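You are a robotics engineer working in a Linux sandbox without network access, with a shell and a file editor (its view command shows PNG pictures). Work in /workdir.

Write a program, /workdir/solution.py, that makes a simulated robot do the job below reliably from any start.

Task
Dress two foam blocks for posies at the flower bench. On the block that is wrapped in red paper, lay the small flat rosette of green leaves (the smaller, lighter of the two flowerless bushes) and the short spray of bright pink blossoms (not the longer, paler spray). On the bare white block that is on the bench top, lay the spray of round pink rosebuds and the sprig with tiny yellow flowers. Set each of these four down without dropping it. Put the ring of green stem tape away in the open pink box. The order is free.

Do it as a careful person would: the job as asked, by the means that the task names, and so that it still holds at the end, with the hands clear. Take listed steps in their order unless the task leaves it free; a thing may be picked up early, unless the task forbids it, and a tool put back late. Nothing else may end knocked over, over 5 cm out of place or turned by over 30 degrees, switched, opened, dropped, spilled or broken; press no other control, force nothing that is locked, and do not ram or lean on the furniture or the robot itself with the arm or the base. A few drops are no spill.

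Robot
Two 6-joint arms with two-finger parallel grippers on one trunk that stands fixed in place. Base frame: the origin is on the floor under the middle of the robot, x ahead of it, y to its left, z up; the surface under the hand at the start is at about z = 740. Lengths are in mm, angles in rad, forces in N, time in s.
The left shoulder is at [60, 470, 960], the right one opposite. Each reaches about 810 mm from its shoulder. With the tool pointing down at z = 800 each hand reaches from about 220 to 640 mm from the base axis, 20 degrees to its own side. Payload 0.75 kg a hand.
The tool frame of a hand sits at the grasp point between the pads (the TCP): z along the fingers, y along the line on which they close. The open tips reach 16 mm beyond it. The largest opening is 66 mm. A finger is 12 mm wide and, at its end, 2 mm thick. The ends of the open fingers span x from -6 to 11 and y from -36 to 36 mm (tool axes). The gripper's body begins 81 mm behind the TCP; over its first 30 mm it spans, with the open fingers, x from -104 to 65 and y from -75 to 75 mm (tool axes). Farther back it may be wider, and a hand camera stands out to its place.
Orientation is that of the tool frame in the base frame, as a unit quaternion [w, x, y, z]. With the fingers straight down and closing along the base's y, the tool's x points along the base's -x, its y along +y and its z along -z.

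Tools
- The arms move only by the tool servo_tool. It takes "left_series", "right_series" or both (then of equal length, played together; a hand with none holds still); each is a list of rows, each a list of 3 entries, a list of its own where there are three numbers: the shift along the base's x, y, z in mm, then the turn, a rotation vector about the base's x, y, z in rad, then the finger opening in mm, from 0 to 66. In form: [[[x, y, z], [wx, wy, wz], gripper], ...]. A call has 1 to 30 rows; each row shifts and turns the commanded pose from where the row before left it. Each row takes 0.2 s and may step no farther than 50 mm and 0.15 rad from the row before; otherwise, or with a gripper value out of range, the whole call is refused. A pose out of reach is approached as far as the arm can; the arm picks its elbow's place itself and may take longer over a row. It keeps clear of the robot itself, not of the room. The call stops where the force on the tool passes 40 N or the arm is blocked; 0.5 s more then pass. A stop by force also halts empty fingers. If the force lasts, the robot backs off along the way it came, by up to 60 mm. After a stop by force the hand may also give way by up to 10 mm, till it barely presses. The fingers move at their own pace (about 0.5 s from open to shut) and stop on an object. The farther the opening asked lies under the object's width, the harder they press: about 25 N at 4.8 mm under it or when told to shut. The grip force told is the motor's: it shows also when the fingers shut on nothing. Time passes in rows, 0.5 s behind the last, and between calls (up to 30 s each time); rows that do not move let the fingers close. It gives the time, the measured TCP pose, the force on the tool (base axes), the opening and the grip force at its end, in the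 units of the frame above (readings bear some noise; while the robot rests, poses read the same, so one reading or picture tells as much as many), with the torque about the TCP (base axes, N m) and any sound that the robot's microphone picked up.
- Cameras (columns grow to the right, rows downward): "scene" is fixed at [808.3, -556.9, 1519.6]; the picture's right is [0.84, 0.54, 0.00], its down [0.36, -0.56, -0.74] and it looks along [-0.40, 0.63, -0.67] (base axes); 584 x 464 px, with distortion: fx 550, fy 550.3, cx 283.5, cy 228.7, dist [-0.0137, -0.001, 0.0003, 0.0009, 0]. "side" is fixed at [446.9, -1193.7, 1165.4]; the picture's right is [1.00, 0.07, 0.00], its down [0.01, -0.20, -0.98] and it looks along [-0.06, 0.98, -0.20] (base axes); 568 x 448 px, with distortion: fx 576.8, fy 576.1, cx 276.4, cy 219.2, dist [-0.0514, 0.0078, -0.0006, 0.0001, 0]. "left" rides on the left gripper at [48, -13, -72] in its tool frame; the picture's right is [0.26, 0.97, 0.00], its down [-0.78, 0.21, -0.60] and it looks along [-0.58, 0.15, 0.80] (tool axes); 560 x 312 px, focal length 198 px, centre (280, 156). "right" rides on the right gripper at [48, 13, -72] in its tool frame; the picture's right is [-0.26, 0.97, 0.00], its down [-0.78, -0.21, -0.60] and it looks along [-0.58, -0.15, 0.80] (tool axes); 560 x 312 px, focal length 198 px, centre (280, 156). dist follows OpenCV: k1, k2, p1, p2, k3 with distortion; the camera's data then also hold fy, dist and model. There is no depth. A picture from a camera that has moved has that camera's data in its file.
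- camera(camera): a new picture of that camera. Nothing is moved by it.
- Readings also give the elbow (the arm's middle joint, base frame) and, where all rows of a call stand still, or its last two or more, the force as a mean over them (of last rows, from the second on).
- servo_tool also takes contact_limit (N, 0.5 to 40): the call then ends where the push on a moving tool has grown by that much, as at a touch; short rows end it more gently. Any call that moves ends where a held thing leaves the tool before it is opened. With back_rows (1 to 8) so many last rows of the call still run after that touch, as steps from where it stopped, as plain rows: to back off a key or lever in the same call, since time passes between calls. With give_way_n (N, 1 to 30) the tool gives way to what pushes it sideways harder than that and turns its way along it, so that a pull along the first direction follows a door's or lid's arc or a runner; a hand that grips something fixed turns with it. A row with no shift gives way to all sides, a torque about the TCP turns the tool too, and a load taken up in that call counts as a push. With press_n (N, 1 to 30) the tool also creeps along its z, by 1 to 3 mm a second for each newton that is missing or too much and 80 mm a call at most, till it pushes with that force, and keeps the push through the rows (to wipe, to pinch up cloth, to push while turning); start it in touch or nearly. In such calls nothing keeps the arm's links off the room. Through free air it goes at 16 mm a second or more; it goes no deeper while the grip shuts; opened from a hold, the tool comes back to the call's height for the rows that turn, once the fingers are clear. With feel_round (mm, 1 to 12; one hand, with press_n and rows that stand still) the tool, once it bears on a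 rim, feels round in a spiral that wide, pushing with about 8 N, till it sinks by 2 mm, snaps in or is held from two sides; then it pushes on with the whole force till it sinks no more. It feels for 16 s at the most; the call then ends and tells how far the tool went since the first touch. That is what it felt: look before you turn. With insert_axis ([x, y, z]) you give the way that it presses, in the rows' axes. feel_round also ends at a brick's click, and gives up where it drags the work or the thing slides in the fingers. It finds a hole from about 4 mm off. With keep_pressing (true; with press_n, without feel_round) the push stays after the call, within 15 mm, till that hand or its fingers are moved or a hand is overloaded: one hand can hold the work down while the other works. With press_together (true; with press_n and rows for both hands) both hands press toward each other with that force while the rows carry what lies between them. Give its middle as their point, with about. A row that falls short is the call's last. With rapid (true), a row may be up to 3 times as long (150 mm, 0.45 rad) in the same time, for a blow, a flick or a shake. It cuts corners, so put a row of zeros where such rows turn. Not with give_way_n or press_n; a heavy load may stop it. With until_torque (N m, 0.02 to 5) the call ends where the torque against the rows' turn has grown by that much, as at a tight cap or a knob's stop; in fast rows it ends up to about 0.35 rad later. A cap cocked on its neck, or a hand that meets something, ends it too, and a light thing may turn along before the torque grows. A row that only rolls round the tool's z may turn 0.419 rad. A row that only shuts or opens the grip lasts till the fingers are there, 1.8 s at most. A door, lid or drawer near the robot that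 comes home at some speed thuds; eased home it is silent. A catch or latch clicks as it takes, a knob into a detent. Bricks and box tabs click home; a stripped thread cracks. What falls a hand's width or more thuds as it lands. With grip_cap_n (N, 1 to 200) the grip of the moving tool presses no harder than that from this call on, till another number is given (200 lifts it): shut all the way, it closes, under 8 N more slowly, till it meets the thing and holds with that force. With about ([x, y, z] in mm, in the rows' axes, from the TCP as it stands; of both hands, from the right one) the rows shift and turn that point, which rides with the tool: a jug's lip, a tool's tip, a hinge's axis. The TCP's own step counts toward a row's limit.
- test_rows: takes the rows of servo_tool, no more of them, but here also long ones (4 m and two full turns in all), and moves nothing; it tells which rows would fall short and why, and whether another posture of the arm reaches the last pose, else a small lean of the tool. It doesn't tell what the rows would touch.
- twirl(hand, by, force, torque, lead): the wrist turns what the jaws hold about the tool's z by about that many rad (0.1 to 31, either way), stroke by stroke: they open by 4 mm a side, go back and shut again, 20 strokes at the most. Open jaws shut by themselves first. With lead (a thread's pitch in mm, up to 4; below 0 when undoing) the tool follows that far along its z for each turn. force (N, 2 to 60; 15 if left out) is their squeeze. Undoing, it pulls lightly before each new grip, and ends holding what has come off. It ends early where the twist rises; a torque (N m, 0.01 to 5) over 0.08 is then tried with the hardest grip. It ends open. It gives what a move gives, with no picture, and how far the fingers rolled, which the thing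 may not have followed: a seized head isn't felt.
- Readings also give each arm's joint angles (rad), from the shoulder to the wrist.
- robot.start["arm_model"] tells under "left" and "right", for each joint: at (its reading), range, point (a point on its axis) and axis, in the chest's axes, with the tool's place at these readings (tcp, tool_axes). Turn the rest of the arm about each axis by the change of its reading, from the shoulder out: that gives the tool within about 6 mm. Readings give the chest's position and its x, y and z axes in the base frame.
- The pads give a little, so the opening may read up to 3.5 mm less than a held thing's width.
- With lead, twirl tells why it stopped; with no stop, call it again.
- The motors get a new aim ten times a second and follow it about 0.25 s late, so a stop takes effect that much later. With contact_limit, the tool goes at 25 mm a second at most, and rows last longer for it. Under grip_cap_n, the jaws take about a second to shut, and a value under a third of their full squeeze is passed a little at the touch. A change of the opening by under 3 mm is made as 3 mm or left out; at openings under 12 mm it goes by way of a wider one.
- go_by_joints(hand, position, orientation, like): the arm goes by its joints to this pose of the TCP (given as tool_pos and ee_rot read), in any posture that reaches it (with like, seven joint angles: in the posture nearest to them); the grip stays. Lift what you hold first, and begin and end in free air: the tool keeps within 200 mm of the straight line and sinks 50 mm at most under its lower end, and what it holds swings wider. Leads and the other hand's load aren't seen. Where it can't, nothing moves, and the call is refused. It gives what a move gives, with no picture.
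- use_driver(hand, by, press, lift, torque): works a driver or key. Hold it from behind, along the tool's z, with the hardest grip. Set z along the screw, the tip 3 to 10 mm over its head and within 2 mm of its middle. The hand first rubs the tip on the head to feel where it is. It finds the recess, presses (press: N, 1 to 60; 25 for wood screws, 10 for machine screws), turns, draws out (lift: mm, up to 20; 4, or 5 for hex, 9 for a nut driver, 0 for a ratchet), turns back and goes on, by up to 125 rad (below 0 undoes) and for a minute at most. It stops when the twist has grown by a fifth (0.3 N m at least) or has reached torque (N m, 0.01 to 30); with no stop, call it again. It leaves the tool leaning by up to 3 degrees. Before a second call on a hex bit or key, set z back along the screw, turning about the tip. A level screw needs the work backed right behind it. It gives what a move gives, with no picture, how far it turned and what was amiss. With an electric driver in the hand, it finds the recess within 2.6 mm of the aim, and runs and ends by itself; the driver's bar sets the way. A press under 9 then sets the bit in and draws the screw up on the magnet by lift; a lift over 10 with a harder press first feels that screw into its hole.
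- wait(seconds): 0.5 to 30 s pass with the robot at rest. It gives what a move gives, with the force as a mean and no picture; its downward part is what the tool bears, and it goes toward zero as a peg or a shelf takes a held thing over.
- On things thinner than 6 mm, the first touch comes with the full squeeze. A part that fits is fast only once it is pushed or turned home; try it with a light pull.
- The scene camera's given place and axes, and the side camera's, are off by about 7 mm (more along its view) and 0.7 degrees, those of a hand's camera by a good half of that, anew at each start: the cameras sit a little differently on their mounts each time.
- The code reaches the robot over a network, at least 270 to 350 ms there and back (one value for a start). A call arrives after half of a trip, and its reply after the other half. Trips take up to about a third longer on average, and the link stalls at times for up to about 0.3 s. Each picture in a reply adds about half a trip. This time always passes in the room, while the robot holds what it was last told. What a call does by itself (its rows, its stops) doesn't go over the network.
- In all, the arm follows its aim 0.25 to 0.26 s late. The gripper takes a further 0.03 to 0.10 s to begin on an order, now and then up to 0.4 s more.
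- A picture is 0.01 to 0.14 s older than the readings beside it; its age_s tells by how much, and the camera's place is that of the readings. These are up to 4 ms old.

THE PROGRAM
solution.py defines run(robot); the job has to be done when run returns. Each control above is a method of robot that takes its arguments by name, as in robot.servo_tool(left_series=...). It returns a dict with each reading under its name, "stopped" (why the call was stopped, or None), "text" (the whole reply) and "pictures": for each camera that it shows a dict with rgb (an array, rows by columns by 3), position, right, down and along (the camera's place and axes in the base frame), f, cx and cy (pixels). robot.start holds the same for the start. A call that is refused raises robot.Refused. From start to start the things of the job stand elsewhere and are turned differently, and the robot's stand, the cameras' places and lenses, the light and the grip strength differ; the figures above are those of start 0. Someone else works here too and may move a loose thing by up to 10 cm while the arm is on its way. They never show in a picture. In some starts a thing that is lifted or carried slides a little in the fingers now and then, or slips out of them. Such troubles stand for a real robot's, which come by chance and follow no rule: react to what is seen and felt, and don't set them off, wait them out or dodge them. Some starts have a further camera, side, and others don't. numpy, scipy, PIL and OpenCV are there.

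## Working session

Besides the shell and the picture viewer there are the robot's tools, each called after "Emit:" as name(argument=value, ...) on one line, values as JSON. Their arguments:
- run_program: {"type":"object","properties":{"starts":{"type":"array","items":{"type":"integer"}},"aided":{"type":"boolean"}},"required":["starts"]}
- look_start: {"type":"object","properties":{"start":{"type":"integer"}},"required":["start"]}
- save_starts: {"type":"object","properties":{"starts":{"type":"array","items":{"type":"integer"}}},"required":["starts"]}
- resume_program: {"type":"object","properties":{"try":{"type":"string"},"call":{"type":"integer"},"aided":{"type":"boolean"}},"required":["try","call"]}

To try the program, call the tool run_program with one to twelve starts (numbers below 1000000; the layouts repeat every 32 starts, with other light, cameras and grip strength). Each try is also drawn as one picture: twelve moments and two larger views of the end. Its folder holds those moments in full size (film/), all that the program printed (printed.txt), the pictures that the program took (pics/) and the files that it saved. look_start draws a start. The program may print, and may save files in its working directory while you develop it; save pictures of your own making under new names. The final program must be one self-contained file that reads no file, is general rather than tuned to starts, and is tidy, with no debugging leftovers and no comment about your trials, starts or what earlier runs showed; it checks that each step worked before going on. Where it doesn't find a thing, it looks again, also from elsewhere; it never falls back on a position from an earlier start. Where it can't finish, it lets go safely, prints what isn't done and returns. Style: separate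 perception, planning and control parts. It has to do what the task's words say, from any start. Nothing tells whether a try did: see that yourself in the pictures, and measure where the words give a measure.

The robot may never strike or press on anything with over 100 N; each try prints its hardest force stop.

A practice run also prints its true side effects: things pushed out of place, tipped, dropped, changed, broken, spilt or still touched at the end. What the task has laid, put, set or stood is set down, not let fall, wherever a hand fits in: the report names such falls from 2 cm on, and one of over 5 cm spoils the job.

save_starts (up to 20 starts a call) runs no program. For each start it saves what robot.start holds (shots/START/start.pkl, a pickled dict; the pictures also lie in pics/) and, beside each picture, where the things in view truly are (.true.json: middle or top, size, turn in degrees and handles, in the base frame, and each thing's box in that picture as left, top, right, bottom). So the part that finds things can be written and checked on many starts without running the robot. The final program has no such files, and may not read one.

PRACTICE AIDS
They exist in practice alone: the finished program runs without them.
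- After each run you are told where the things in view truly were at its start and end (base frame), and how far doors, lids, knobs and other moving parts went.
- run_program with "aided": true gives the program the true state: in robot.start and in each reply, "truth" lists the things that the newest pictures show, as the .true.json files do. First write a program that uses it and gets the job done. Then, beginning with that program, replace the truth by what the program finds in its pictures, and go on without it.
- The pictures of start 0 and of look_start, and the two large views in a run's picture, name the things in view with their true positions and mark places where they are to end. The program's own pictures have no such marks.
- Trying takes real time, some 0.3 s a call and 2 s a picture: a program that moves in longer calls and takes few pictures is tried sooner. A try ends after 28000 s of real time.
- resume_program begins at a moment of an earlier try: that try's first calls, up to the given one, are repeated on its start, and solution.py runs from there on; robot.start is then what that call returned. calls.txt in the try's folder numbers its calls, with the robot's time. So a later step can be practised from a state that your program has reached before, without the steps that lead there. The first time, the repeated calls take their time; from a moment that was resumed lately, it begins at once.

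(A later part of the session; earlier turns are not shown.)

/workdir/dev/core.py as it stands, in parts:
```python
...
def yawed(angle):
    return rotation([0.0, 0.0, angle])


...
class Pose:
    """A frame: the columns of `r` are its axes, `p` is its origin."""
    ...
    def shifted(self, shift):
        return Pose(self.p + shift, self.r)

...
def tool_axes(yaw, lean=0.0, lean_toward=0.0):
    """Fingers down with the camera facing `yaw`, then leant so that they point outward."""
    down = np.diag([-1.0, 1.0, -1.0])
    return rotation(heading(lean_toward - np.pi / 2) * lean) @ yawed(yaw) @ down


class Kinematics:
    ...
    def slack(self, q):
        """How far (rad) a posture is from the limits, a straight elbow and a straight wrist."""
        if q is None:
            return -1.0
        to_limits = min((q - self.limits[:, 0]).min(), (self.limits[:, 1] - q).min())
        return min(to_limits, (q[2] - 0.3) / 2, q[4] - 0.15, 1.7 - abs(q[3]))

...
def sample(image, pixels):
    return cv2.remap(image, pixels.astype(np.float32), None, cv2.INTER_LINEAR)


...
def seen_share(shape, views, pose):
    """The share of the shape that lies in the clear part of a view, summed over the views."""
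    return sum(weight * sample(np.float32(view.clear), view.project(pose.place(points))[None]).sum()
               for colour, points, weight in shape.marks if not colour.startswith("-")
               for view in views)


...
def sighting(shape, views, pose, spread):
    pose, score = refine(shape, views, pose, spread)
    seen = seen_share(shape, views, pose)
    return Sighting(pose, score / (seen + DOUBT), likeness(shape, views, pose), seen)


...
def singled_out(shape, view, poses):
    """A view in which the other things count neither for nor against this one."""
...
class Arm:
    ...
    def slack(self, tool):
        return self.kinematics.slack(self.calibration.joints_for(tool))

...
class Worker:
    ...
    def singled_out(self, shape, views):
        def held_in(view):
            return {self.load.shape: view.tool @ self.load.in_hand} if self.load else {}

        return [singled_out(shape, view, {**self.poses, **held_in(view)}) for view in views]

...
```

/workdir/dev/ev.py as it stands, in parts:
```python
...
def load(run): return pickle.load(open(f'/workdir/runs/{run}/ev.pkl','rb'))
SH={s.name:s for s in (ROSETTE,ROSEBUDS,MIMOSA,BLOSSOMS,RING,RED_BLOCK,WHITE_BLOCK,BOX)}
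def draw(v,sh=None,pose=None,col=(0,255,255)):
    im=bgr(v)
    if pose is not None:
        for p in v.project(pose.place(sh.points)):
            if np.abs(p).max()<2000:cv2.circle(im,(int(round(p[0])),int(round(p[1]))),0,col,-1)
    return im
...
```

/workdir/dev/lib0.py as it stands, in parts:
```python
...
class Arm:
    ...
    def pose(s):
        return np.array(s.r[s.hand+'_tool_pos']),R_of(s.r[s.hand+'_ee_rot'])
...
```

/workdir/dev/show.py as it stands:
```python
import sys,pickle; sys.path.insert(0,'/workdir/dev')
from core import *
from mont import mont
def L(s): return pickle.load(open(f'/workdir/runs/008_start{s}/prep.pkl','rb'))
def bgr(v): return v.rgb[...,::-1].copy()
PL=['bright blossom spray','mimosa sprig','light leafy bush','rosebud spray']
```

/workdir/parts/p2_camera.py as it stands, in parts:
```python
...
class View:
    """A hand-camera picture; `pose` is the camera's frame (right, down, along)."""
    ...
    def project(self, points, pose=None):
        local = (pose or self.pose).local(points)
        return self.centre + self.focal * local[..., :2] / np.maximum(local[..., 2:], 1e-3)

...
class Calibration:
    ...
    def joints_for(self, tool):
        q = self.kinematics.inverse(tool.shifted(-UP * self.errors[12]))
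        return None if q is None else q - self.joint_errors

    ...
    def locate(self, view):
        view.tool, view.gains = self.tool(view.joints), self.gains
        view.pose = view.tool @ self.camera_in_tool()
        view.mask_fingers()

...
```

```bash
cd /workdir; cat dev/spy.py; cat dev/sm.sh; cat dev/lg.sh; cat dev/ev.py; ls runs | tail -12; ls runs/026_start90 | head
```

```text
"""Practice wrapper: logs steps, truth and views while core.run works."""
import sys,os,pickle,time,functools; sys.path.insert(0,'/workdir/dev')
import core
from core import *
NAME={BLOSSOMS:'bright blossom spray',MIMOSA:'mimosa sprig',ROSETTE:'light leafy bush',ROSEBUDS:'rosebud spray',RED_BLOCK:'wrapped foam block',WHITE_BLOCK:'foam block',BOX:'gift box',RING:'green stem tape'}
SHORT={v:k.name.split()[0] for k,v in NAME.items()}
class TimeUp(BaseException):pass
VERBOSE=0;LIMIT=1200;CALLS=[];LOG=[];T={};N=[0,0.0];EV=[]
def log(*a):LOG.append(f'{N[0]:3d} t{N[1]:.0f} '+' '.join(str(x) for x in a))
def f0(v):return ','.join(f'{x:.0f}' for x in v)
def tv(t):return np.array([*t['centre'],t['yaw'],t['tilt']],float)
class Spy:
    def __init__(s,r):s.r=r;s.start=r.start;s.Refused=r.Refused;s.held=None;s.note(r.start)
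    def note(s,r):
        N[1]=r.get('t',N[1])
        for t in r.get('truth',[]):
            n=t['name']
            if n in SHORT:
                v=tv(t);o=T.get(n)
                if o is not None and n!=s.held and (np.abs(v-o)[:3].max()>2.5 or abs((v[3]-o[3]+180)%360-180)>3 and n!='green stem tape'):log('  ~',SHORT[n],f0(o),'->',f0(v))
                T[n]=v
    def servo_tool(s,**k):
        r=s.r.servo_tool(**k);N[0]+=1;s.note(r)
        if r['stopped']:log('  STOP',r['stopped'][:90])
        if 'thud' in r['text']:log('  THUD')
        for l in r['text'].split('\n'):
            if 'reach' in l or 'short' in l:log('  SHORT',l[:170])
        CALLS.append((N[0],k,{a:b for a,b in r.items() if a not in('pictures','truth')},dict(T)))
        if N[1]>LIMIT:raise TimeUp()
        return r
    def camera(s,**k):
        r=s.r.camera(**k);N[0]+=1;s.note(r);return r
def wrap(cls,name,after=None,before=None):
    f=getattr(cls,name)
    @functools.wraps(f)
    def g(*a,**k):
        if before:before(*a,**k)
        try:r=f(*a,**k)
        except Trouble as e:log('!',name,e);raise
        if after:after(r,*a,**k)
        return r
    setattr(cls,name,g)
def run(robot,job=None,drop=0):
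    spy=Spy(robot);rng=np.random.default_rng(int(abs(robot.start['left_tool_pos'][0]*10+robot.start['right_tool_pos'][1]*10)))
    def ident(r,w,sh,views,area,thorough=True):
        EV.append(('identify',N[0],sh.name,[strip(v) for v in views],r,dict(T),dict(area=area,poses={k.name:v for k,v in w.poses.items()},thorough=thorough)))
        if len(views)>2 or r is None or r.likeness<sh.certain+.03 or VERBOSE:log('identify',sh.name,len(views),None if r is None else f'L{r.likeness:.2f} seen{r.seen:.1f} at {f0(r.pose.p)} y{np.degrees(r.pose.yaw):.0f} t{np.degrees(np.arccos(r.pose.r[2,2])):.0f}','true',f0(T.get(NAME[sh],[])))
    def strip(v):
        v=copy(v);v.maps={};return v
    wrap(Worker,'identify',ident)
    def mv(r,sh,V,p,*_):
        EV.append(('moved',N[0],sh.name,[strip(v) for v in V],p,dict(T)))
        if r or VERBOSE:f=sighting(sh,V,p,SLID);log(' moved?',sh.name,r,f'n{len(V)} L{likeness(sh,V,p):.2f}>{f.likeness:.2f} seen{f.seen:.2f} d{sh.distance(p,f.pose):.0f}')
    wrap(core,'has_moved',mv)
    wrap(Calibration,'start_from',lambda r,c,v:log('calibrated',r,f'{c.doubt:.2f}',c.errors[6:9].round(1),c.errors[12].round(1),c.gains.round(2)))
    wrap(Worker,'plan_taking',lambda g,w,sh,lay:log('grasp',sh.name,f'hold{f0(g.hold.spot)} c{g.cost:.1f} lean{np.degrees(np.arccos(-g.tool.r[2,2])):.0f} slack{w.arm.slack(g.tool):.2f} side{g.tool.local(w.poses[sh].p)[0]:.0f}'))
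    wrap(Arm,"approach",lambda r,a,t,*_,**k:(r>4.5 or a.pressing) and log(' approach',f0(a.tool.p-t[-1].p),'z',f'{a.tool.p[2]:.0f}','F',f0(a.reading('wrist_force'))))
    wrap(Arm,'follow',lambda r,a,*_,**k:r or log(' RESYNC'))
    wrap(Arm,'swing',lambda r,a,t,*_:(not a.tool.is_near(t,35,0.15)) and log(' swing off',f0(a.tool.p-t.p)))
    wrap(Arm,'squeeze',lambda r,a,f:log(' squeeze',f'gap{a.gap:.1f}'))
    def hold(w):
        sh,ih=w.load[:2];n=NAME[sh];spy.held=n
        if n in T and VERBOSE:
            t=w.arm.tool;log(' held',f0(t.local(T[n][:3])),f'y{T[n][3]-np.degrees((t@ih).yaw):.0f} t{T[n][4]:.0f} z{T[n][2]:.0f} gap{w.arm.gap:.1f}')
        if not w.arm.holding:spy.held=None;log('LOST',n)
    wrap(Worker,'check_hold',None,hold)
    def letgo(w,o):
        s=''
        if w.load:
            p=w.arm.tool@w.load.in_hand;b=[b for b in(RED_BLOCK,WHITE_BLOCK,BOX) if b in w.poses and np.linalg.norm(w.poses[b].p[:2]-p.p[:2])<90]
            if b:s='plan '+f0(w.poses[b[0]].local(p.p))+f' y{np.degrees(wrapped(p.yaw-w.poses[b[0]].yaw)):.0f}'
        log('let go',f'gap{w.arm.gap:.1f}',f0(T.get(spy.held,[])),s);spy.held=None
    wrap(Worker,'let_go',None,letgo)
    def placed(r,w,task):
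        s='';sh,base,_=task
        if NAME[sh] in T and NAME[base] in T:
            a,b=T[NAME[sh]],T[NAME[base]];s='true '+f0(yawed(-np.radians(b[3]))@(a[:3]-b[:3]))+f' t{a[4]:.0f}'
        p=w.poses[sh];log('PLACED',sh.name,r,'est',f0(w.poses[base].local(p.p)),f'y{np.degrees(wrapped(p.yaw-w.poses[base].yaw)):.0f} t{np.degrees(np.arccos(p.r[2,2])):.0f}',s)
    wrap(Worker,'is_placed',placed)
    for n in('take','lay','examine'):wrap(Worker,n)
    if drop:
        done=set();follow=Arm.follow;lay=Worker.lay;armed=[0]
        def lay2(w,*a):
            sh=w.load.shape
            if sh not in done and rng.random()<drop:armed[0]=1
            done.add(sh);return lay(w,*a)
        def follow2(a,path,*r,**k):
            if armed[0] and a.holding and len(path)>3:
                armed[0]=0;n=int(rng.integers(1,len(path)));follow(a,path[:n]);log('DROP at',f0(a.tool.p));spy.held=None
                a.grip(66);a.opening=0;a._send(a._still(7));a.aim=a.kinematics.forward(a.joints);return False
            return follow(a,path,*r,**k)
        Worker.lay=lay2;Arm.follow=follow2
    try:(job or core.run)(spy)
    except TimeUp:log('TIME UP');print('time up')
    finally:
        import resource;log('rss',resource.getrusage(0).ru_maxrss//1024)
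        pickle.dump(CALLS,open('calls.pkl','wb'))
        open('log.txt','w').write('\n'.join(LOG)+'\n');pickle.dump(EV,open('ev.pkl','wb'))
# sm.sh run-prefix : short account of each try
for d in /workdir/runs/$1_*; do echo "== ${d##*_}"; grep -E 'STOP|THUD|!|LOST|moved|SHORT|let go|PLACED|None|swing|grasp.* c([2-9]|[0-9][0-9])' $d/log.txt | awk '/PLACED/{k=$4; if(seen[k]++ && $6=="True")next} {print}' | grep -vE 'let go gap7.*,7[56][0-9],|PLACED tape ring True' | awk '{$2="";printf "%s | ", $0} END{print ""}' | sed 's/  */ /g; s/yellow sprig/ys/g; s/rosebud spray/rb/g; s/blossom spray/bs/g; s/leaf rosette/lr/g; s/slack[0-9.]* //g; s/[0-9]* PLACED/P/g; s/ True//g; s/ est [^|]* true//g; s/let go gap\([0-9]*\)\.[0-9] [-0-9]*,[-0-9]*,\([0-9]*\),[-0-9]*,\([0-9]*\) plan \([-0-9]*,[-0-9]*\)[^|]*| P/g\1 z\2 t\3 \4>/g; s/slipped from the fingers/slipped/g' | cut -c1-1500; done
# lg.sh run from to
awk -v a=${2:-0} -v b=${3:-9999} '$1>=a && $1<=b' /workdir/runs/$1/log.txt | grep -vE 'calibrated|RESYNC|rss' | awk '{$2="";printf "%s | ", $0} END{print ""}' | sed 's/  */ /g; s/yellow sprig/ys/g; s/rosebud spray/rb/g; s/blossom spray/bs/g; s/leaf rosette/lr/g; s/tape ring/tr/g; s/identify/id/g; s/slipped from the fingers/slipped/g; s/stopped in row//'
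import sys,pickle; sys.path.insert(0,'/workdir/dev')
from show import *
def load(run): return pickle.load(open(f'/workdir/runs/{run}/ev.pkl','rb'))
SH={s.name:s for s in (ROSETTE,ROSEBUDS,MIMOSA,BLOSSOMS,RING,RED_BLOCK,WHITE_BLOCK,BOX)}
def draw(v,sh=None,pose=None,col=(0,255,255)):
    im=bgr(v)
    if pose is not None:
        for p in v.project(pose.place(sh.points)):
            if np.abs(p).max()<2000:cv2.circle(im,(int(round(p[0])),int(round(p[1]))),0,col,-1)
    return im
def crop(v,im,p,r=105,out=280):
    c=v.project(np.array(p));d=v.pose.local(np.array(p))[2];R=r*v.focal/d
    M=np.array([[out/2/R,0,out/2-c[0]*out/2/R],[0,out/2/R,out/2-c[1]*out/2/R]])
    return cv2.warpAffine(im,M,(out,out),flags=cv2.INTER_CUBIC),M
def over(v,p,items=(),r=105,out=280,im=None):
    im,M=crop(v,bgr(v) if im is None else im,p,r,out)
    for sh,pose,col in items:
        for q in v.project(pose.place(sh.points))@M[:,:2].T+M[:,2]:
            if np.abs(q).max()<2000:cv2.circle(im,(int(round(q[0])),int(round(q[1]))),1,col,-1)
    return im
def D(n):return pickle.load(open(n if '/' in n else f'/workdir/dev/ds/{n}.pkl','rb'))
025_start91
025_start92
025_start93
025_start99
026_start101
026_start88
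026_start90
026_start94
026_start95
026_start96
026_start97
026_start98
calls.pkl
calls.txt
ev.pkl
film
film.png
log.txt
pics
printed.txt
solution.py
```

```bash
cd /workdir; sh dev/lg.sh 026_start90 0 140 | cut -c1-200 | head -120
```

```text
10 id pink box 5 L0.87 seen1.7 at 287,-322,740 y68 t0 true 281,-324,788,67,0 | 10 id tr 5 L0.77 seen2.5 at 235,-170,740 y4 t0 true 230,-170,746,-90,0 | 10 id red block 5 L0.90 seen4.2 at 340,-23,739 y
```

```bash
cd /workdir; sh dev/lg.sh 026_start90 0 160 | tr '|' '\n' | cut -c1-170 | head -100; cat dev/e19.py; ls dev/cs | wc -l; ls runs | wc -l; du -sh runs; df -h . | tail -1
```

```text
10 id pink box 5 L0.87 seen1.7 at 287,-322,740 y68 t0 true 281,-324,788,67,0 
 10 id tr 5 L0.77 seen2.5 at 235,-170,740 y4 t0 true 230,-170,746,-90,0 
 10 id red block 5 L0.90 seen4.2 at 340,-23,739 y-63 t0 true 336,-20,761,-63,0 
 18 grasp tr hold38,17,7 c0.1 lean0 slack0.59 side1 
 21 ~ red 336,-20,761,-63,0 -> 345,-99,761,-63,0 
 25 approach 1,2,16 z 775 F -3,-1,21 
 26 ~ red 346,-98,758,-63,2 -> 350,-96,761,-63,0 
 27 ! take the fingers can't get round the tr 
 31 grasp tr hold38,-17,7 c0.1 lean0 slack0.53 side1 
 40 ~ tape 230,-170,746,-90,0 -> 227,-174,746,-84,0 
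 41 squeeze gap7.1 
 42 ~ tape 227,-174,746,-84,0 -> 223,-179,775,-84,2 
 48 let go gap7.1 288,-315,762,136,13 plan 3,-4,16 y159 
 49 ~ tape 288,-315,762,136,13 -> 283,-317,764,136,15 
 50 ~ tape 283,-317,764,136,15 -> 281,-318,750,137,0 
 56 PLACED tr True est 3,3,1 y-64 t0 true 6,2,-38 t0 
 60 PLACED tr True est 3,2,1 y-63 t0 true 6,2,-38 t0 
 73 id red block 6 L0.66 seen1.4 at 668,83,740 y80 t0 true 350,-96,761,-63,0 
 73 id white block 6 L0.78 seen2.9 at 387,172,740 y-2 t0 true 398,173,763,178,0 
 73 id bs 6 L0.82 seen2.1 at 676,216,740 y-0 t0 true 685,220,766,-90,9 
 73 id lr 6 L0.94 seen1.4 at 248,210,741 y4 t3 true 256,212,766,-173,2 
 73 id ys 6 L0.89 seen3.0 at 526,12,740 y0 t9 true 540,18,759,-91,33 
 73 id rb 6 L0.67 seen3.0 at 386,477,740 y59 t2 true 391,477,756,70,26 
 77 id red block 2 L0.69 seen1.7 at 646,73,740 y-17 t0 true 350,-96,761,-63,0 
 83 id red block 5 L0.66 seen4.5 at 648,72,739 y-16 t0 true 350,-96,761,-63,0 
 91 grasp bs hold-47,8,50 c1.1 lean31 slack0.34 side-16 
 101 squeeze gap13.3 
 102 ~ blossom 686,219,767,-91,9 -> 680,223,780,-91,15 
 109 let go gap7.1 642,51,807,-95,28 plan -13,-15,37 y24 
 110 ~ blossom 642,51,807,-95,28 -> 642,50,813,-94,28 
 111 ~ yellow 540,18,759,-91,33 -> 540,15,756,-95,25 
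 111 ~ blossom 642,50,813,-94,28 -> 643,43,771,-90,11 
 117 id bs 2 L0.75 seen1.9 at 638,43,747 y1 t9 true 643,43,771,-90,11 
 117 PLACED bs False est -2,-32,8 y17 t9 true 9,324,10 t11 
 121 grasp bs hold-47,8,50 c2.7 lean36 slack0.18 side-14 
 130 ~ blossom 643,43,771,-90,11 -> 649,48,766,-84,9 
 131 squeeze gap0.0 
 131 let go gap0.0 
 135 ! take the fingers missed the bs 
 139 grasp bs hold-47,8,50 c4.4 lean36 slack0.16 side-8 
 149 squeeze gap12.1 
 150 ~ blossom 651,48,767,-85,10 -> 652,45,766,-93,9 
 150 STOP  6 (left hand): the held thing left the tool; the commanded pose is now the 
 150 LOST bright bs 
 151 ! check_hold the bs slipped 
 151 ! take the bs slipped 
 155 grasp bs hold-47,8,50 c5.9 lean36 slack0.17 side-8 
 
"""Extracts a compact set of identify events for colour work."""
import sys,glob,os; sys.path.insert(0,'/workdir/dev')
from ev import *
os.makedirs('/workdir/dev/cs',exist_ok=True)
for f in sorted(sum((glob.glob(f'/workdir/runs/{p}_*/ev.pkl') for p in sys.argv[1:]),[])):
    run=f.split('/')[-2];E=pickle.load(open(f,'rb'));out=[];seen=set()
    for e in E:
        if e[0]!='identify':continue
        P=e[6]['poses'];pose=e[4].pose if e[4] else None
        if pose is None and run=='025_start88' and e[1]==40:pose=Pose([420,-231.4,739.8])
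        if pose is None:continue
        key=(e[2],len(e[3])>2 and len(P)<7 and e[1]<70,pose.p[2]>765 or (e[2]=='tape ring' and e[1]>30),e[3][0].rgb.sum() if e[2]=='red block' and e[1]<70 else 0)
        if key in seen:continue
        seen.add(key);out.append(dict(n=e[1],name=e[2],views=e[3],pose=pose,poses=P,survey=key[1],placed=key[2],area=e[6]['area']))
    pickle.dump(out,open(f'/workdir/dev/cs/{run}.pkl','wb'))
40
107
6.3G	runs
/dev/vda        252G  8.9G   73G  11% /
```

```bash
cd /workdir; cat > dev/e22.py <<'E'
"""Likeness of base fits in logs (from ev.pkl), true and false."""
import sys,glob; sys.path.insert(0,'/workdir/dev')
from ev import *
NAME={'red block':'wrapped foam block','white block':'foam block','pink box':'gift box'}
rows=[]
for f in sorted(sum((glob.glob(f'/workdir/runs/{p}_*/ev.pkl') for p in sys.argv[1:]),[])):
    run=f.split('/')[-2];E=pickle.load(open(f,'rb'));out=[]
    for e in E:
        if e[0]=='identify' and e[2] in NAME and e[4] is not None and NAME[e[2]] in e[5]:
            t=e[5][NAME[e[2]]];d=np.linalg.norm(e[4].pose.p[:2]-t[:2])
            rows.append((e[2],run,e[1],len(e[3]),e[4].likeness,e[4].seen,d))
            out.append(dict(n=e[1],name=e[2],views=e[3],fit=e[4],true=t,poses=e[6]['poses'],area=e[6]['area']))
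    pickle.dump(out,open(f'/workdir/dev/bs/{run}.pkl','wb'))
for n in NAME:
    for ok in (1,0):
        r=sorted([x for x in rows if x[0]==n and (x[6]<25)==ok],key=lambda x:x[4])
        print(n,'true' if ok else 'FALSE',len(r),' '.join(f'{x[1][:3]}/{x[1][9:]}@{x[2]}:L{x[4]:.2f},s{x[5]:.1f}'+('' if ok else f',d{x[6]:.0f}') for x in (r[:12] if ok else r[-12:])), 'median',np.median([x[4] for x in r]) if r else '')
E
mkdir -p dev/bs; OMP_NUM_THREADS=1 python3 dev/e22.py 021 022 024 025 026
```

```text
red block true 73 025/91@10:L0.80,s1.2 024/81@10:L0.81,s2.4 026/94@10:L0.81,s1.9 026/101@10:L0.81,s2.2 025/100@57:L0.83,s1.8 022/69@10:L0.83,s2.1 025/89@10:L0.83,s2.7 022/67@10:L0.84,s2.8 022/68@57:L0.85,s2.3 026/98@10:L0.85,s2.5 024/87@57:L0.85,s1.7 025/89@56:L0.86,s1.6 median 0.91215956
red block FALSE 5 024/84@10:L0.64,s1.5,d613 026/90@73:L0.66,s1.4,d365 026/90@83:L0.66,s4.5,d343 026/90@77:L0.69,s1.7,d340 026/90@265:L0.86,s0.5,d353 median 0.66209996
white block true 43 022/69@56:L0.69,s3.6 022/69@138:L0.71,s3.6 022/69@142:L0.75,s2.0 025/90@59:L0.78,s3.0 026/90@73:L0.78,s2.9 026/96@63:L0.79,s3.1 022/64@59:L0.80,s3.0 022/82@56:L0.83,s3.1 022/68@57:L0.83,s3.3 026/97@61:L0.83,s3.3 022/83@56:L0.83,s3.3 025/93@57:L0.84,s3.3 median 0.843406
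white block FALSE 0  median 
pink box true 40 025/88@10:L0.79,s4.3 025/91@10:L0.79,s3.9 025/89@10:L0.80,s3.6 024/85@10:L0.81,s3.7 022/64@10:L0.81,s3.2 026/101@14:L0.82,s2.0 024/86@10:L0.82,s3.6 024/78@10:L0.82,s3.3 026/95@14:L0.82,s2.0 024/84@10:L0.82,s3.6 026/94@14:L0.83,s2.0 024/80@10:L0.83,s2.8 median 0.83595324
pink box FALSE 0  median 
```

```bash
cd /workdir; cat > dev/e23.py <<'E'
"""Height of base fits when z is left free."""
import sys,glob; sys.path.insert(0,'/workdir/dev')
from ev import *
R={}
for f in sorted(glob.glob('/workdir/dev/bs/*.pkl')):
    run=f.split('/')[-1][:-4]
    for e in pickle.load(open(f,'rb')):
        sh=SH[e['name']]
        if sh is BOX:continue
        P={SH[k]:v for k,v in e['poses'].items()}
        V=[singled_out(sh,v,P) for v in e['views']];p=e['fit'].pose
        a=sighting(sh,V,p,(8,8,20,.1,.1,7))
        low=sighting(sh,V,p.shifted(-UP*40),(20,20,.5,.1,.1,10));hi=sighting(sh,V,p,FLAT)
        ok=np.linalg.norm(p.p[:2]-e['true'][:2])<25
        R.setdefault((sh.name,ok),[]).append((a.pose.p[2]-740,low.merit-hi.merit,hi.likeness,hi.seen,run,e['n']))
for k,r in R.items():
    print(k,len(r))
    for j in (0,1):
        r.sort(key=lambda x:x[j]*(1,-1)[j]);print('  ',' '.join(f'z{x[0]:.0f},m{x[1]:.2f},L{x[2]:.2f},s{x[3]:.1f}' for x in r[:8]))
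E
OMP_NUM_THREADS=1 python3 dev/e23.py
```

```text
('red block', np.True_) 73
   z-15,m-0.06,L0.86,s1.7 z-14,m-0.09,L0.96,s1.9 z-13,m-0.03,L0.86,s1.6 z-8,m-0.13,L0.84,s2.8 z-8,m-0.08,L0.88,s1.6 z-7,m-0.07,L0.91,s1.7 z-6,m0.00,L0.88,s0.7 z-6,m-0.12,L0.83,s1.8
   z-6,m0.00,L0.88,s0.7 z-13,m-0.03,L0.86,s1.6 z-0,m-0.05,L0.83,s2.1 z-15,m-0.06,L0.86,s1.7 z-4,m-0.06,L0.90,s1.2 z1,m-0.07,L0.81,s2.2 z-7,m-0.07,L0.91,s1.7 z-3,m-0.08,L0.91,s2.6
('white block', np.True_) 43
   z-6,m-0.10,L0.79,s3.1 z-6,m-0.07,L0.86,s2.0 z-5,m-0.11,L0.80,s3.0 z-4,m-0.09,L0.78,s3.0 z-4,m-0.09,L0.87,s2.0 z-4,m-0.07,L0.88,s2.0 z-4,m-0.10,L0.78,s2.9 z-3,m-0.09,L0.86,s2.0
   z-2,m-0.06,L0.90,s2.0 z-6,m-0.07,L0.86,s2.0 z-4,m-0.07,L0.88,s2.0 z-3,m-0.07,L0.88,s2.0 z-1,m-0.07,L0.75,s2.0 z-2,m-0.07,L0.88,s2.0 z-4,m-0.09,L0.87,s2.0 z-3,m-0.09,L0.86,s2.0
('red block', np.False_) 5
   z-33,m0.08,L0.65,s1.4 z-20,m0.01,L0.68,s4.5 z-18,m-0.00,L0.69,s1.7 z-10,m0.00,L0.87,s0.5 z6,m-0.02,L0.64,s1.5
   z-33,m0.08,L0.65,s1.4 z-20,m0.01,L0.68,s4.5 z-10,m0.00,L0.87,s0.5 z-18,m-0.00,L0.69,s1.7 z6,m-0.02,L0.64,s1.5
```

```bash
cd /workdir; cat > dev/t1.py <<'E'
import sys; sys.path.insert(0,'/workdir/dev')
from ev import *
E=pickle.load(open('/workdir/dev/bs/026_start90.pkl','rb'))
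e=[x for x in E if x['n']==73 and x['name']=='red block'][0]
P={SH[k]:v for k,v in e['poses'].items()}
V=[singled_out(RED_BLOCK,v,P) for v in e['views']]
t=Pose([345,-99,740],yawed(np.radians(-63)))
f=sighting(RED_BLOCK,V,t,FLAT);print(f.pose.p,f.merit,f.likeness,f.seen,'paper',e['fit'].merit)
print([round(seen_share(RED_BLOCK,[v],t),2) for v in V])
ims=[draw(v,RED_BLOCK,f.pose) for v in V]
cv2.imwrite('/workdir/view/m0.png',np.vstack([np.hstack(ims[i:i+2]) for i in (0,2,4)]))
E
OMP_NUM_THREADS=1 python3 dev/t1.py
```

```text
[339.23916319 -98.73594762 739.93589199] 0.20714596535510044 0.7043546 0.45292968 paper 0.29858023073139384
[np.float32(0.25), np.float32(0.11), np.float32(0.1), np.float32(0.0), np.float32(0.0), np.float32(0.0)]
```

View /workdir/view/m0.png

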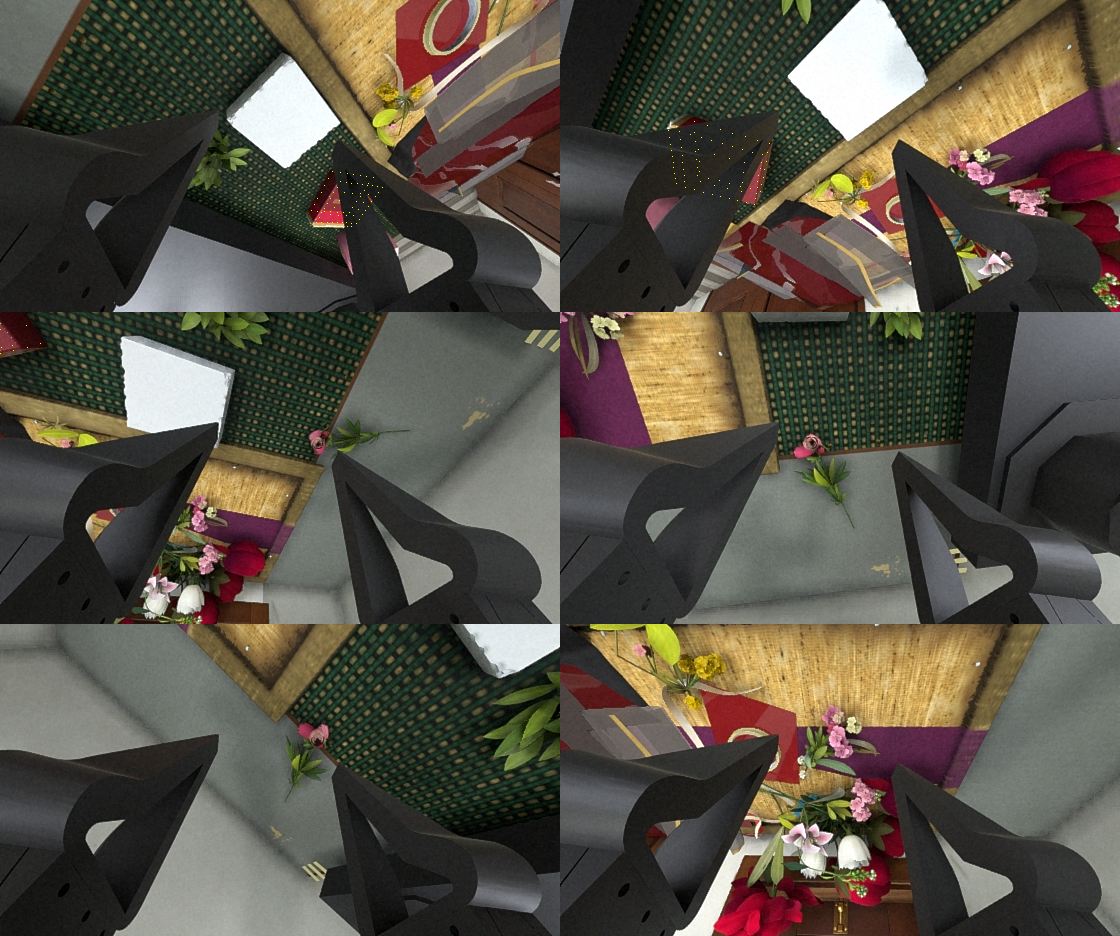

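```bash
cd /workdir; cat > dev/t2.py <<'E'
import sys; sys.path.insert(0,'/workdir/dev')
from ev import *
st=pickle.load(open('/workdir/shots/0/start.pkl','rb'))
class R:start=st
def cover(hand,poses):
    arm=Arm(R,hand);xs=np.arange(200,760,50.);ys=np.arange(650,-520,-50.)
    G=np.stack(np.meshgrid(xs,ys,[775.],indexing='ij'),-1)[:,:,0];tot=0
    for place,yaw,lean,tw in poses:
        t=Pose(place,tool_axes(*np.radians([yaw,lean,tw])));q=arm.calibration.joints_for(t)
        v=View(st['pictures'][hand],q,66);arm.calibration.locate(v)
        c=cv2.blur(np.float32(v.clear),(21,21));near=np.linalg.norm(G-v.pose.p,axis=-1)<480
        tot=tot+sample(c,v.project(G))*near
        print(place,yaw,'slack',*[f'{arm.slack(Pose(place,tool_axes(*np.radians([yaw+d,lean,tw])))):.2f}' for d in(0,30,-30,60,-60)])
    print('    ',' '.join(f'{y/10:3.0f}' for y in ys))
    for x,row in zip(xs[::-1],tot[::-1]):print(f'{x:4.0f}',' '.join(f'{c:3.1f}' if c>.05 else '  .' for c in row))
cover('left',SURVEYS['left'])
cover('left',SURVEYS['left']+[((360,20,960),-170,20,-60)])
cover('left',[((360,20,960),-170,20,-60)])
cover('left',[((360,20,960),170,25,-60)])
cover('left',[((340,0,960),110,25,-60)])
cover('right',SURVEYS['right'])
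E
OMP_NUM_THREADS=1 python3 dev/t2.py
```

```text
(400, 260, 980) -150 slack 0.75 0.75 0.48 0.75 -0.04
(380, 150, 960) -60 slack 0.56 0.56 0.56 0.56 0.56
(330, 290, 1000) 0 slack 0.79 0.79 0.79 0.79 0.79
(380, 380, 960) 70 slack 0.84 0.84 0.84 0.84 0.84
(420, 330, 950) 110 slack 0.33 0.02 0.82 0.54 0.82
(560, 230, 960) -20 slack 0.36 0.36 0.36 0.36 0.36
      65  60  55  50  45  40  35  30  25  20  15  10   5   0  -5 -10 -15 -20 -25 -30 -35 -40 -45 -50
 750   .   . 1.0 2.0 1.0 0.8 0.1 0.4 1.0 1.0 1.0 1.0 0.2   .   .   .   .   .   .   .   .   .   .   .
 700   .   . 2.0 2.0 2.0 1.0 2.4 2.9 2.0 1.3 1.0 0.6 1.0 0.8   .   .   .   .   .   .   .   .   .   .
 650   . 0.5 2.0 2.0 2.0 1.0 3.4 4.0 4.0 1.7 1.0 1.1 1.5 2.2 1.2 0.2   .   .   .   .   .   .   .   .
 600 1.0 0.6 0.5 2.0 3.0 3.0 3.5 4.0 4.0 3.0 2.0 2.0 3.0 3.0 2.0 2.0 1.0   .   .   .   .   .   .   .
 550 1.0 1.0 1.0 0.7 1.9 3.0 4.5 4.0 4.0 3.8 2.2 2.5 3.0 3.0 3.0 2.0 1.0   .   .   .   .   .   .   .
 500 1.9 2.0 2.0 2.0 1.9 2.0 3.6 3.0 4.0 2.3 2.0 2.0 2.0 2.2 1.9 1.0 1.0   .   .   .   .   .   .   .
 450 2.0 2.6 2.3 2.1 2.0 3.0 2.9 5.0 4.0 2.1 2.1 2.6 2.7 2.0 2.0 1.0 1.0 0.9   .   .   .   .   .   .
 400 2.0 3.0 3.0 3.0 3.0 3.0 4.0 4.0 5.0 3.0 3.0 3.0 3.0 2.4 1.7 0.3   .   .   .   .   .   .   .   .
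 350 2.0 3.0 3.0 3.0 3.0 3.0 4.0 4.0 2.3 3.0 3.0 3.0 2.6 2.0 0.8   .   .   .   .   .   .   .   .   .
 300 2.9 2.8 2.6 2.4 1.3 3.0 3.8 3.0 2.0 2.0 2.0 2.0 2.0 1.6 1.0   .   .   .   .   .   .   .   .   .
 250 1.0 2.0 2.0 1.3 1.1 3.0 1.2 2.0 1.0 0.9 1.0 2.0 2.0 2.0 0.8   .   .   .   .   .   .   .   .   .
 200   . 2.0 1.5   . 0.9 1.0 1.0 2.0   . 0.5 1.0 1.0 2.0 2.0 1.0 0.9   .   .   .   .   .   .   .   .
(400, 260, 980) -150 slack 0.75 0.75 0.48 0.75 -0.04
(380, 150, 960) -60 slack 0.56 0.56 0.56 0.56 0.56
(330, 290, 1000) 0 slack 0.79 0.79 0.79 0.79 0.79
(380, 380, 960) 70 slack 0.84 0.84 0.84 0.84 0.84
(420, 330, 950) 110 slack 0.33 0.02 0.82 0.54 0.82
(560, 230, 960) -20 slack 0.36 0.36 0.36 0.36 0.36
(360, 20, 960) -170 slack 0.52 0.52 0.52 0.52 0.00
      65  60  55  50  45  40  35  30  25  20  15  10   5   0  -5 -10 -15 -20 -25 -30 -35 -40 -45 -50
 750   .   . 1.0 2.0 1.0 0.8 0.1 0.4 1.0 1.0 1.0 1.0 0.2   .   .   .   .   .   .   .   .   .   .   .
 700   .   . 2.0 2.0 2.0 1.0 2.4 2.9 2.0 1.3 1.0 0.6 1.0 0.8   .   .   .   .   .   .   .   .   .   .
 650   . 0.5 2.0 2.0 2.0 1.0 3.4 4.0 4.0 1.7 1.0 1.1 1.5 2.2 1.2 0.2   .   .   .   .   .   .   .   .
 600 1.0 0.6 0.5 2.0 3.0 3.0 3.5 4.0 4.0 3.0 2.0 2.0 3.0 3.0 2.0 2.0 1.0   .   .   .   .   .   .   .
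 550 1.0 1.0 1.0 0.7 1.9 3.0 4.5 4.0 4.0 3.8 2.2 2.5 3.0 3.0 3.0 2.0 1.0   . 1.0 1.0   .   .   .   .
 500 1.9 2.0 2.0 2.0 1.9 2.0 3.6 3.0 4.0 2.3 2.0 2.0 2.0 2.2 1.9 1.0 2.0 1.0 1.0 1.0   .   .   .   .
 450 2.0 2.6 2.3 2.1 2.0 3.0 2.9 5.0 4.0 2.1 2.1 2.6 2.7 2.0 3.0 2.0 2.0 1.9 1.0 1.0   .   .   .   .
 400 2.0 3.0 3.0 3.0 3.0 3.0 4.0 4.0 5.0 3.0 3.0 3.0 4.0 3.4 2.7 1.3 1.0 1.0 1.0 1.0   .   .   .   .
 350 2.0 3.0 3.0 3.0 3.0 3.0 4.0 4.0 2.3 3.0 4.0 4.0 3.6 3.0 1.8 1.0 1.0 1.0 1.0 1.0   .   .   .   .
 300 2.9 2.8 2.6 2.4 1.3 3.0 3.8 3.0 2.0 2.0 3.0 2.9 2.2 2.6 2.0 1.0 1.0 0.4   .   .   .   .   .   .
 250 1.0 2.0 2.0 1.3 1.1 3.0 1.2 2.0 1.0 1.3 1.0 2.0 2.0 3.0 1.8 1.0 1.0 0.9 0.1   .   .   .   .   .
 200   . 2.0 1.5   . 0.9 1.0 1.0 2.0   . 0.5 1.0 1.0 2.0 3.0 2.0 1.9 1.0 1.0 0.8   .   .   .   .   .
(360, 20, 960) -170 slack 0.52 0.52 0.52 0.52 0.00
      65  60  55  50  45  40  35  30  25  20  15  10   5   0  -5 -10 -15 -20 -25 -30 -35 -40 -45 -50
 750   .   .   .   .   .   .   .   .   .   .   .   .   .   .   .   .   .   .   .   .   .   .   .   .
 700   .   .   .   .   .   .   .   .   .   .   .   .   .   .   .   .   .   .   .   .   .   .   .   .
 650   .   .   .   .   .   .   .   .   .   .   .   .   .   .   .   .   .   .   .   .   .   .   .   .
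 600   .   .   .   .   .   .   .   .   .   .   .   .   .   .   .   .   .   .   .   .   .   .   .   .
 550   .   .   .   .   .   .   .   .   .   .   .   .   .   .   .   .   .   . 1.0 1.0   .   .   .   .
 500   .   .   .   .   .   .   .   .   .   .   .   .   .   .   .   . 1.0 1.0 1.0 1.0   .   .   .   .
 450   .   .   .   .   .   .   .   .   .   .   .   .   .   . 1.0 1.0 1.0 1.0 1.0 1.0   .   .   .   .
 400   .   .   .   .   .   .   .   .   .   .   .   . 1.0 1.0 1.0 1.0 1.0 1.0 1.0 1.0   .   .   .   .
 350   .   .   .   .   .   .   .   .   .   . 1.0 1.0 1.0 1.0 1.0 1.0 1.0 1.0 1.0 1.0   .   .   .   .
 300   .   .   .   .   .   .   .   .   .   . 1.0 0.9 0.2 1.0 1.0 1.0 1.0 0.4   .   .   .   .   .   .
 250   .   .   .   .   .   .   .   .   . 0.5   .   .   . 1.0 1.0 1.0 1.0 0.9 0.1   .   .   .   .   .
 200   .   .   .   .   .   .   .   .   .   .   .   .   . 1.0 1.0 1.0 1.0 1.0 0.8   .   .   .   .   .
(360, 20, 960) 170 slack 0.57 0.57 0.17 0.57 0.18
      65  60  55  50  45  40  35  30  25  20  15  10   5   0  -5 -10 -15 -20 -25 -30 -35 -40 -45 -50
 750   .   .   .   .   .   .   .   .   .   .   .   .   .   .   .   .   .   .   .   .   .   .   .   .
 700   .   .   .   .   .   .   .   .   .   .   .   .   .   .   .   .   .   .   .   .   .   .   .   .
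 650   .   .   .   .   .   .   .   .   .   .   .   .   .   .   .   .   .   .   .   .   .   .   .   .
 600   .   .   .   .   .   .   .   .   .   .   .   .   .   .   .   .   .   .   .   .   .   .   .   .
 550   .   .   .   .   .   .   .   .   .   .   .   .   .   .   .   .   .   .   .   .   .   .   .   .
 500   .   .   .   .   .   .   .   .   .   .   .   .   .   .   .   .   .   .   .   .   .   .   .   .
 450   .   .   .   .   .   .   .   .   .   .   .   . 0.9 1.0 1.0 1.0 1.0 1.0 1.0 1.0   .   .   .   .
 400   .   .   .   .   .   .   .   .   .   . 1.0 1.0 1.0 1.0 1.0 1.0 1.0 1.0 1.0 1.0 1.0   .   .   .
 350   .   .   .   .   .   .   .   .   . 0.8 0.6 0.5 0.4 1.0 1.0 1.0 1.0 1.0 1.0 1.0   .   .   .   .
 300   .   .   .   .   .   .   .   .   .   .   .   . 0.1 1.0 1.0 1.0 1.0 0.9 1.0 1.0   .   .   .   .
 250   .   .   .   .   .   .   .   .   .   .   .   . 1.0 1.0 1.0 1.0 0.7   . 0.2 0.7   .   .   .   .
 200   .   .   .   .   .   .   .   .   .   .   . 0.3 1.0 1.0 1.0 1.0 1.0   .   .   .   .   .   .   .
(340, 0, 960) 110 slack 0.11 0.24 0.56 0.56 0.56
      65  60  55  50  45  40  35  30  25  20  15  10   5   0  -5 -10 -15 -20 -25 -30 -35 -40 -45 -50
 750   .   .   .   .   .   .   .   .   .   .   .   .   .   .   .   .   .   .   .   .   .   .   .   .
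 700   .   .   .   .   .   .   .   .   .   .   .   .   .   .   .   .   .   .   .   .   .   .   .   .
 650   .   .   .   .   .   .   .   .   .   . 1.0 1.0 1.0   .   .   .   .   .   .   .   .   .   .   .
 600   .   .   .   .   .   .   .   .   .   . 0.6 1.0 1.0 1.0   .   .   .   .   .   .   .   .   .   .
 550   .   .   .   .   .   .   .   .   .   .   . 1.0 1.0 1.0   .   .   .   .   .   .   .   .   .   .
 500   .   .   .   .   .   .   .   .   .   .   .   . 1.0 1.0 1.0   .   .   .   .   .   .   .   .   .
 450   .   .   .   .   .   .   .   .   .   .   .   . 0.1 1.0 1.0 1.0   .   .   .   .   .   .   .   .
 400   .   .   .   .   .   .   .   .   .   . 0.2 0.4 0.7 1.0 1.0 1.0   .   .   .   .   .   .   .   .
 350   .   .   .   .   .   . 1.0 1.0 1.0 1.0 1.0 1.0 1.0 1.0 1.0 1.0 1.0   .   .   .   .   .   .   .
 300   .   .   .   .   .   .   . 1.0 1.0 1.0 1.0 1.0 1.0 1.0 1.0 1.0 1.0 1.0   .   .   .   .   .   .
 250   .   .   .   .   .   .   . 1.0 1.0 1.0 1.0 1.0 1.0 0.7 0.6 1.0 1.0 1.0 1.0   .   .   .   .   .
 200   .   .   .   .   .   .   .   . 1.0 1.0 1.0 1.0 0.7   . 0.2 1.0 1.0 1.0 1.0   .   .   .   .   .
(330, -130, 970) 50 slack 0.60 0.60 0.60 0.60 0.60
(300, -200, 950) 0 slack 0.78 0.78 0.78 0.78 0.78
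(370, -130, 960) -70 slack 0.63 0.63 0.61 0.63 0.09
(330, -270, 980) 90 slack 0.72 0.72 0.72 0.72 0.72
(430, -190, 950) 170 slack 0.63 0.40 0.63 -0.05 0.63
      65  60  55  50  45  40  35  30  25  20  15  10   5   0  -5 -10 -15 -20 -25 -30 -35 -40 -45 -50
 750   .   .   .   .   .   .   .   .   .   .   .   .   .   .   .   .   .   .   .   .   .   .   .   .
 700   .   .   .   .   .   .   .   .   .   .   .   . 0.7 1.0 1.0 0.5   .   .   . 1.0   .   .   .   .
 650   .   .   .   .   .   .   .   .   .   .   . 1.0 1.0 3.0 1.8 1.5 1.0 1.1 2.4 2.0 1.5 1.0 1.0   .
 600   .   .   .   .   .   .   .   .   .   . 1.0 1.0 2.0 3.0 3.0 2.5 1.0 1.0 3.1 3.9 4.0 4.0 1.0   .
 550   .   .   .   .   .   .   .   .   .   . 1.0 2.0 2.0 3.7 3.1 2.6 2.0 3.1 4.0 4.0 4.0 3.4 1.0   .
 500   .   .   .   .   .   .   .   .   .   . 2.0 2.0 2.0 4.0 4.0 3.6 3.0 4.0 4.7 5.0 3.9 3.0 1.0   .
 450   .   .   .   .   .   .   .   .   . 0.7 1.4 1.4 2.3 3.2 3.9 4.0 5.0 4.5 4.7 5.0 4.2 2.8 1.0   .
 400   .   .   .   .   .   .   .   .   .   .   . 1.6 3.0 3.6 4.1 4.0 5.0 4.8 4.0 4.4 3.0 2.0 1.2 0.5
 350   .   .   .   .   .   .   .   .   .   .   .   . 2.0 3.3 5.0 5.0 5.0 4.7 4.0 3.0 3.0 2.0 2.0 1.0
 300   .   .   .   .   .   .   .   .   .   .   .   . 1.6 3.6 5.0 5.0 4.9 3.0 2.0 2.0 2.0 1.3 1.0 1.0
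 250   .   .   .   .   .   .   .   .   .   .   . 0.5 3.0 3.0 4.0 3.9 2.5 2.2 1.6 2.0 2.0 1.0 1.0 1.0
 200   .   .   .   .   .   .   .   .   .   . 0.7 2.0 2.6 2.2 2.0 2.0 2.0 2.0 1.0 1.0 1.0 1.0 1.0   .
```

```bash
cd /workdir; cat > dev/e24.py <<'E'
"""Gap and tilt of each carried plant over the calls of its carry."""
import sys,glob,pickle,re; import numpy as np
N={'bs':'bright blossom spray','lr':'light leafy bush','ys':'mimosa sprig','rb':'rosebud spray'}
for f in sorted(sum((glob.glob(f'/workdir/runs/{p}_*/calls.pkl') for p in sys.argv[2:]),[])):
    C=pickle.load(open(f,'rb'));run=f.split('/')[-2];cur=[];out=[]
    log=open(f.replace('calls.pkl','log.txt')).read()
    for n,k,r,T in C:
        if 'left_series' not in k:continue
        if k['left_series'][-1][2]==0:cur.append((n,r,T))
        elif cur:
            tcp=np.array(cur[0][1]['left_tool_pos']);T0=cur[0][2]
            nm=min(N,key=lambda s:np.linalg.norm(T0[N[s]][:2]-tcp[:2]) if N[s] in T0 else 1e9)
            if nm==sys.argv[1]:
                g=[l for l in log.split('\n') if ' grasp ' in l and int(l.split()[0])<cur[0][0]][-1].split()
                print(run[:3],run[9:].rjust(3),g[-3],' '.join(f"{r['left_finger_gap']:.1f}/{T[N[nm]][4]:.0f}" for n,r,T in cur[1:]),f"F{cur[2][1]['left_finger_force']:.0f}" if len(cur)>2 else '')
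            cur=[]
E
python3 dev/e24.py bs 021 022 024 025 026
```

```text
021  18 lean31 10.8/10 8.7/8 8.1/7 7.8/7 7.8/9 7.8/10 7.8/11 7.8/11 7.8/12 F12
021  18 lean31 14.3/10 13.0/7 13.0/7 13.0/7 13.0/9 12.7/9 12.7/10 12.7/9 12.7/10 12.7/10 F7
021  18 lean27 12.7/9 10.2/7 9.9/7 9.6/7 9.6/10 9.6/11 9.6/10 9.6/9 9.6/10 F9
021  18 lean27 12.7/10 10.8/7 9.3/7 8.1/7 7.8/8 7.8/9 7.8/9 7.8/13 7.8/14 8.4/14 F6
021  18 lean30 9.9/12 9.0/12 6.8/12 5.9/12 5.9/13 5.9/14 5.9/13 6.2/16 6.2/16 F5
021  18 lean30 11.5/10 9.0/10 8.4/10 8.1/10 7.8/11 7.8/12 7.8/11 7.8/11 7.8/12 F11
021  18 lean25 10.2/11 8.4/28 7.1/29 6.5/25 6.5/27 6.5/28 6.8/27 6.8/24 6.8/24 6.8/26 F15
021  22 lean31 0.0/9 0.0/9 F0
021  22 lean40 0.0/9 0.0/9 F26
022  64 lean18 12.5/9 10.2/9 9.7/11 9.7/12 9.7/13 9.7/11 9.7/11 9.7/12 9.7/11 F8
022  65 lean25 13.4/9 11.3/12 9.7/14 9.7/14 9.7/14 9.7/14 9.7/14 9.7/14 9.7/13 F12
022  66 lean25 13.3/9 10.8/13 9.4/17 9.4/16 9.4/15 9.4/15 9.4/15 9.4/16 9.4/16 F11
022  67 lean25 12.6/9 10.6/9 9.9/14 9.9/12 9.9/11 9.9/11 9.9/12 9.9/12 9.9/12 F8
022  68 lean25 13.0/9 11.3/8 8.8/11 8.8/12 8.8/14 8.8/12 8.8/11 8.8/12 8.8/13 F6
022  69 lean24 13.6/9 10.3/16 9.2/17 9.2/18 9.2/18 9.2/18 9.2/17 9.2/17 9.2/21 F11
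022  82 lean25 13.3/9 10.5/13 9.4/17 9.4/16 9.4/17 9.4/16 9.4/16 9.4/16 9.4/16 F10
022  83 lean25 12.2/9 10.4/9 9.3/9 9.3/10 9.3/12 9.3/10 9.3/10 9.3/11 9.0/10 F8
024  78 lean24 12.6/10 10.8/14 7.8/21 7.8/21 7.8/18 7.8/17 7.8/16 7.8/16 7.8/23 7.8/24 7.8/24 F7
024  79 lean25 13.3/9 10.8/11 9.9/13 9.9/14 9.9/15 9.9/14 9.9/14 9.9/14 9.9/12 F8
024  80 lean25 12.6/9 10.6/10 10.1/16 10.1/15 10.1/13 10.1/14 10.1/14 10.1/15 10.1/15 F8
024  81 lean25 12.2/9 10.3/8 9.1/11 9.1/11 9.1/12 9.1/11 9.1/11 9.1/11 9.1/11 F8
024  84 lean18 13.4/9 12.1/5 9.9/8 9.9/8 9.9/8 9.9/7 9.9/7 9.9/9 9.9/14 9.7/14 F7
024  85 lean18 12.4/9 10.8/14 9.9/20 9.9/17 9.9/16 9.9/16 9.9/16 9.9/19 9.9/21 F9
024  86 lean24 12.5/10 10.2/8 9.6/10 9.6/12 9.6/13 9.6/11 9.6/11 9.6/12 9.6/12 F8
024  87 lean24 12.2/9 10.5/8 9.4/8 9.4/9 9.4/12 8.0/9 8.0/9 8.0/10 8.0/10 7.7/14 F10
025 100 lean24 11.6/9 9.6/10 8.2/15 8.2/14 8.2/13 8.2/12 8.2/13 8.2/15 8.2/15 F14
025  89 lean25 13.2/9 10.8/16 10.1/19 10.1/19 10.1/19 10.1/19 10.1/19 10.1/20 10.1/23 10.1/25 F9
025  90 lean18 11.2/9 10.0/7 7.3/8 7.3/10 7.3/12 7.1/10 7.1/10 7.1/10 7.1/10 F6
025  91 lean18 12.4/9 10.4/8 9.6/11 9.6/11 9.6/12 9.6/11 9.6/11 9.6/12 9.6/12 F9
025  92 lean25 12.9/9 10.7/13 10.0/18 10.0/16 10.0/15 10.0/15 10.0/14 10.0/15 10.0/15 F10
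025  93 lean24 12.7/9 10.6/16 7.4/30 6.7/37 6.7/44 6.7/42 6.4/48 6.4/53 6.4/54 F8
025  99 lean31 13.3/9 11.5/10 9.4/10 9.4/12 9.4/13 9.4/11 9.4/11 9.4/12 9.4/15 F7
026 101 lean25 12.9/9 11.3/10 9.8/11 9.8/12 9.8/13 9.8/11 9.8/12 9.8/12 9.8/13 F7
026  88 lean25 13.4/9 10.6/13 9.8/15 9.8/16 9.8/18 9.8/16 9.8/16 9.8/15 9.8/16 F8
026  90 lean31 13.3/9 11.1/15 7.1/28 7.1/29 7.1/28 7.1/29 7.1/28 7.1/28 7.1/28 F8
026  90 lean36 12.1/10 0.0/9 F4
026  90 lean38 11.6/9 10.5/9 7.5/10 7.5/12 7.5/13 7.5/13 7.5/12 7.5/13 7.5/12 7.5/11 F6
026  90 lean42 0.0/9 0.0/9 F11
026  94 lean25 12.9/9 10.8/14 7.5/25 7.5/24 7.5/25 7.5/24 7.5/24 7.5/37 7.2/44 F9
026  95 lean25 13.4/9 12.0/9 9.6/12 9.6/12 9.6/13 9.6/12 9.6/12 9.6/11 9.6/11 F5
026  96 lean18 12.7/9 10.3/8 7.2/21 7.2/21 7.2/18 7.2/17 7.2/17 7.2/17 6.8/34 6.8/35 F10
026  96 lean6 13.0/5 10.3/3 9.3/11 9.3/12 9.3/13 9.3/14 9.3/13 9.3/12 9.3/13 9.3/13 9.3/12 F10
026  97 lean24 13.2/9 10.9/12 9.6/15 9.6/15 9.6/16 9.6/15 9.6/15 9.6/15 9.6/15 F10
026  98 lean25 12.9/10 10.9/19 8.0/32 8.0/31 8.0/29 8.0/30 8.0/30 8.2/35 8.2/36 F7
```

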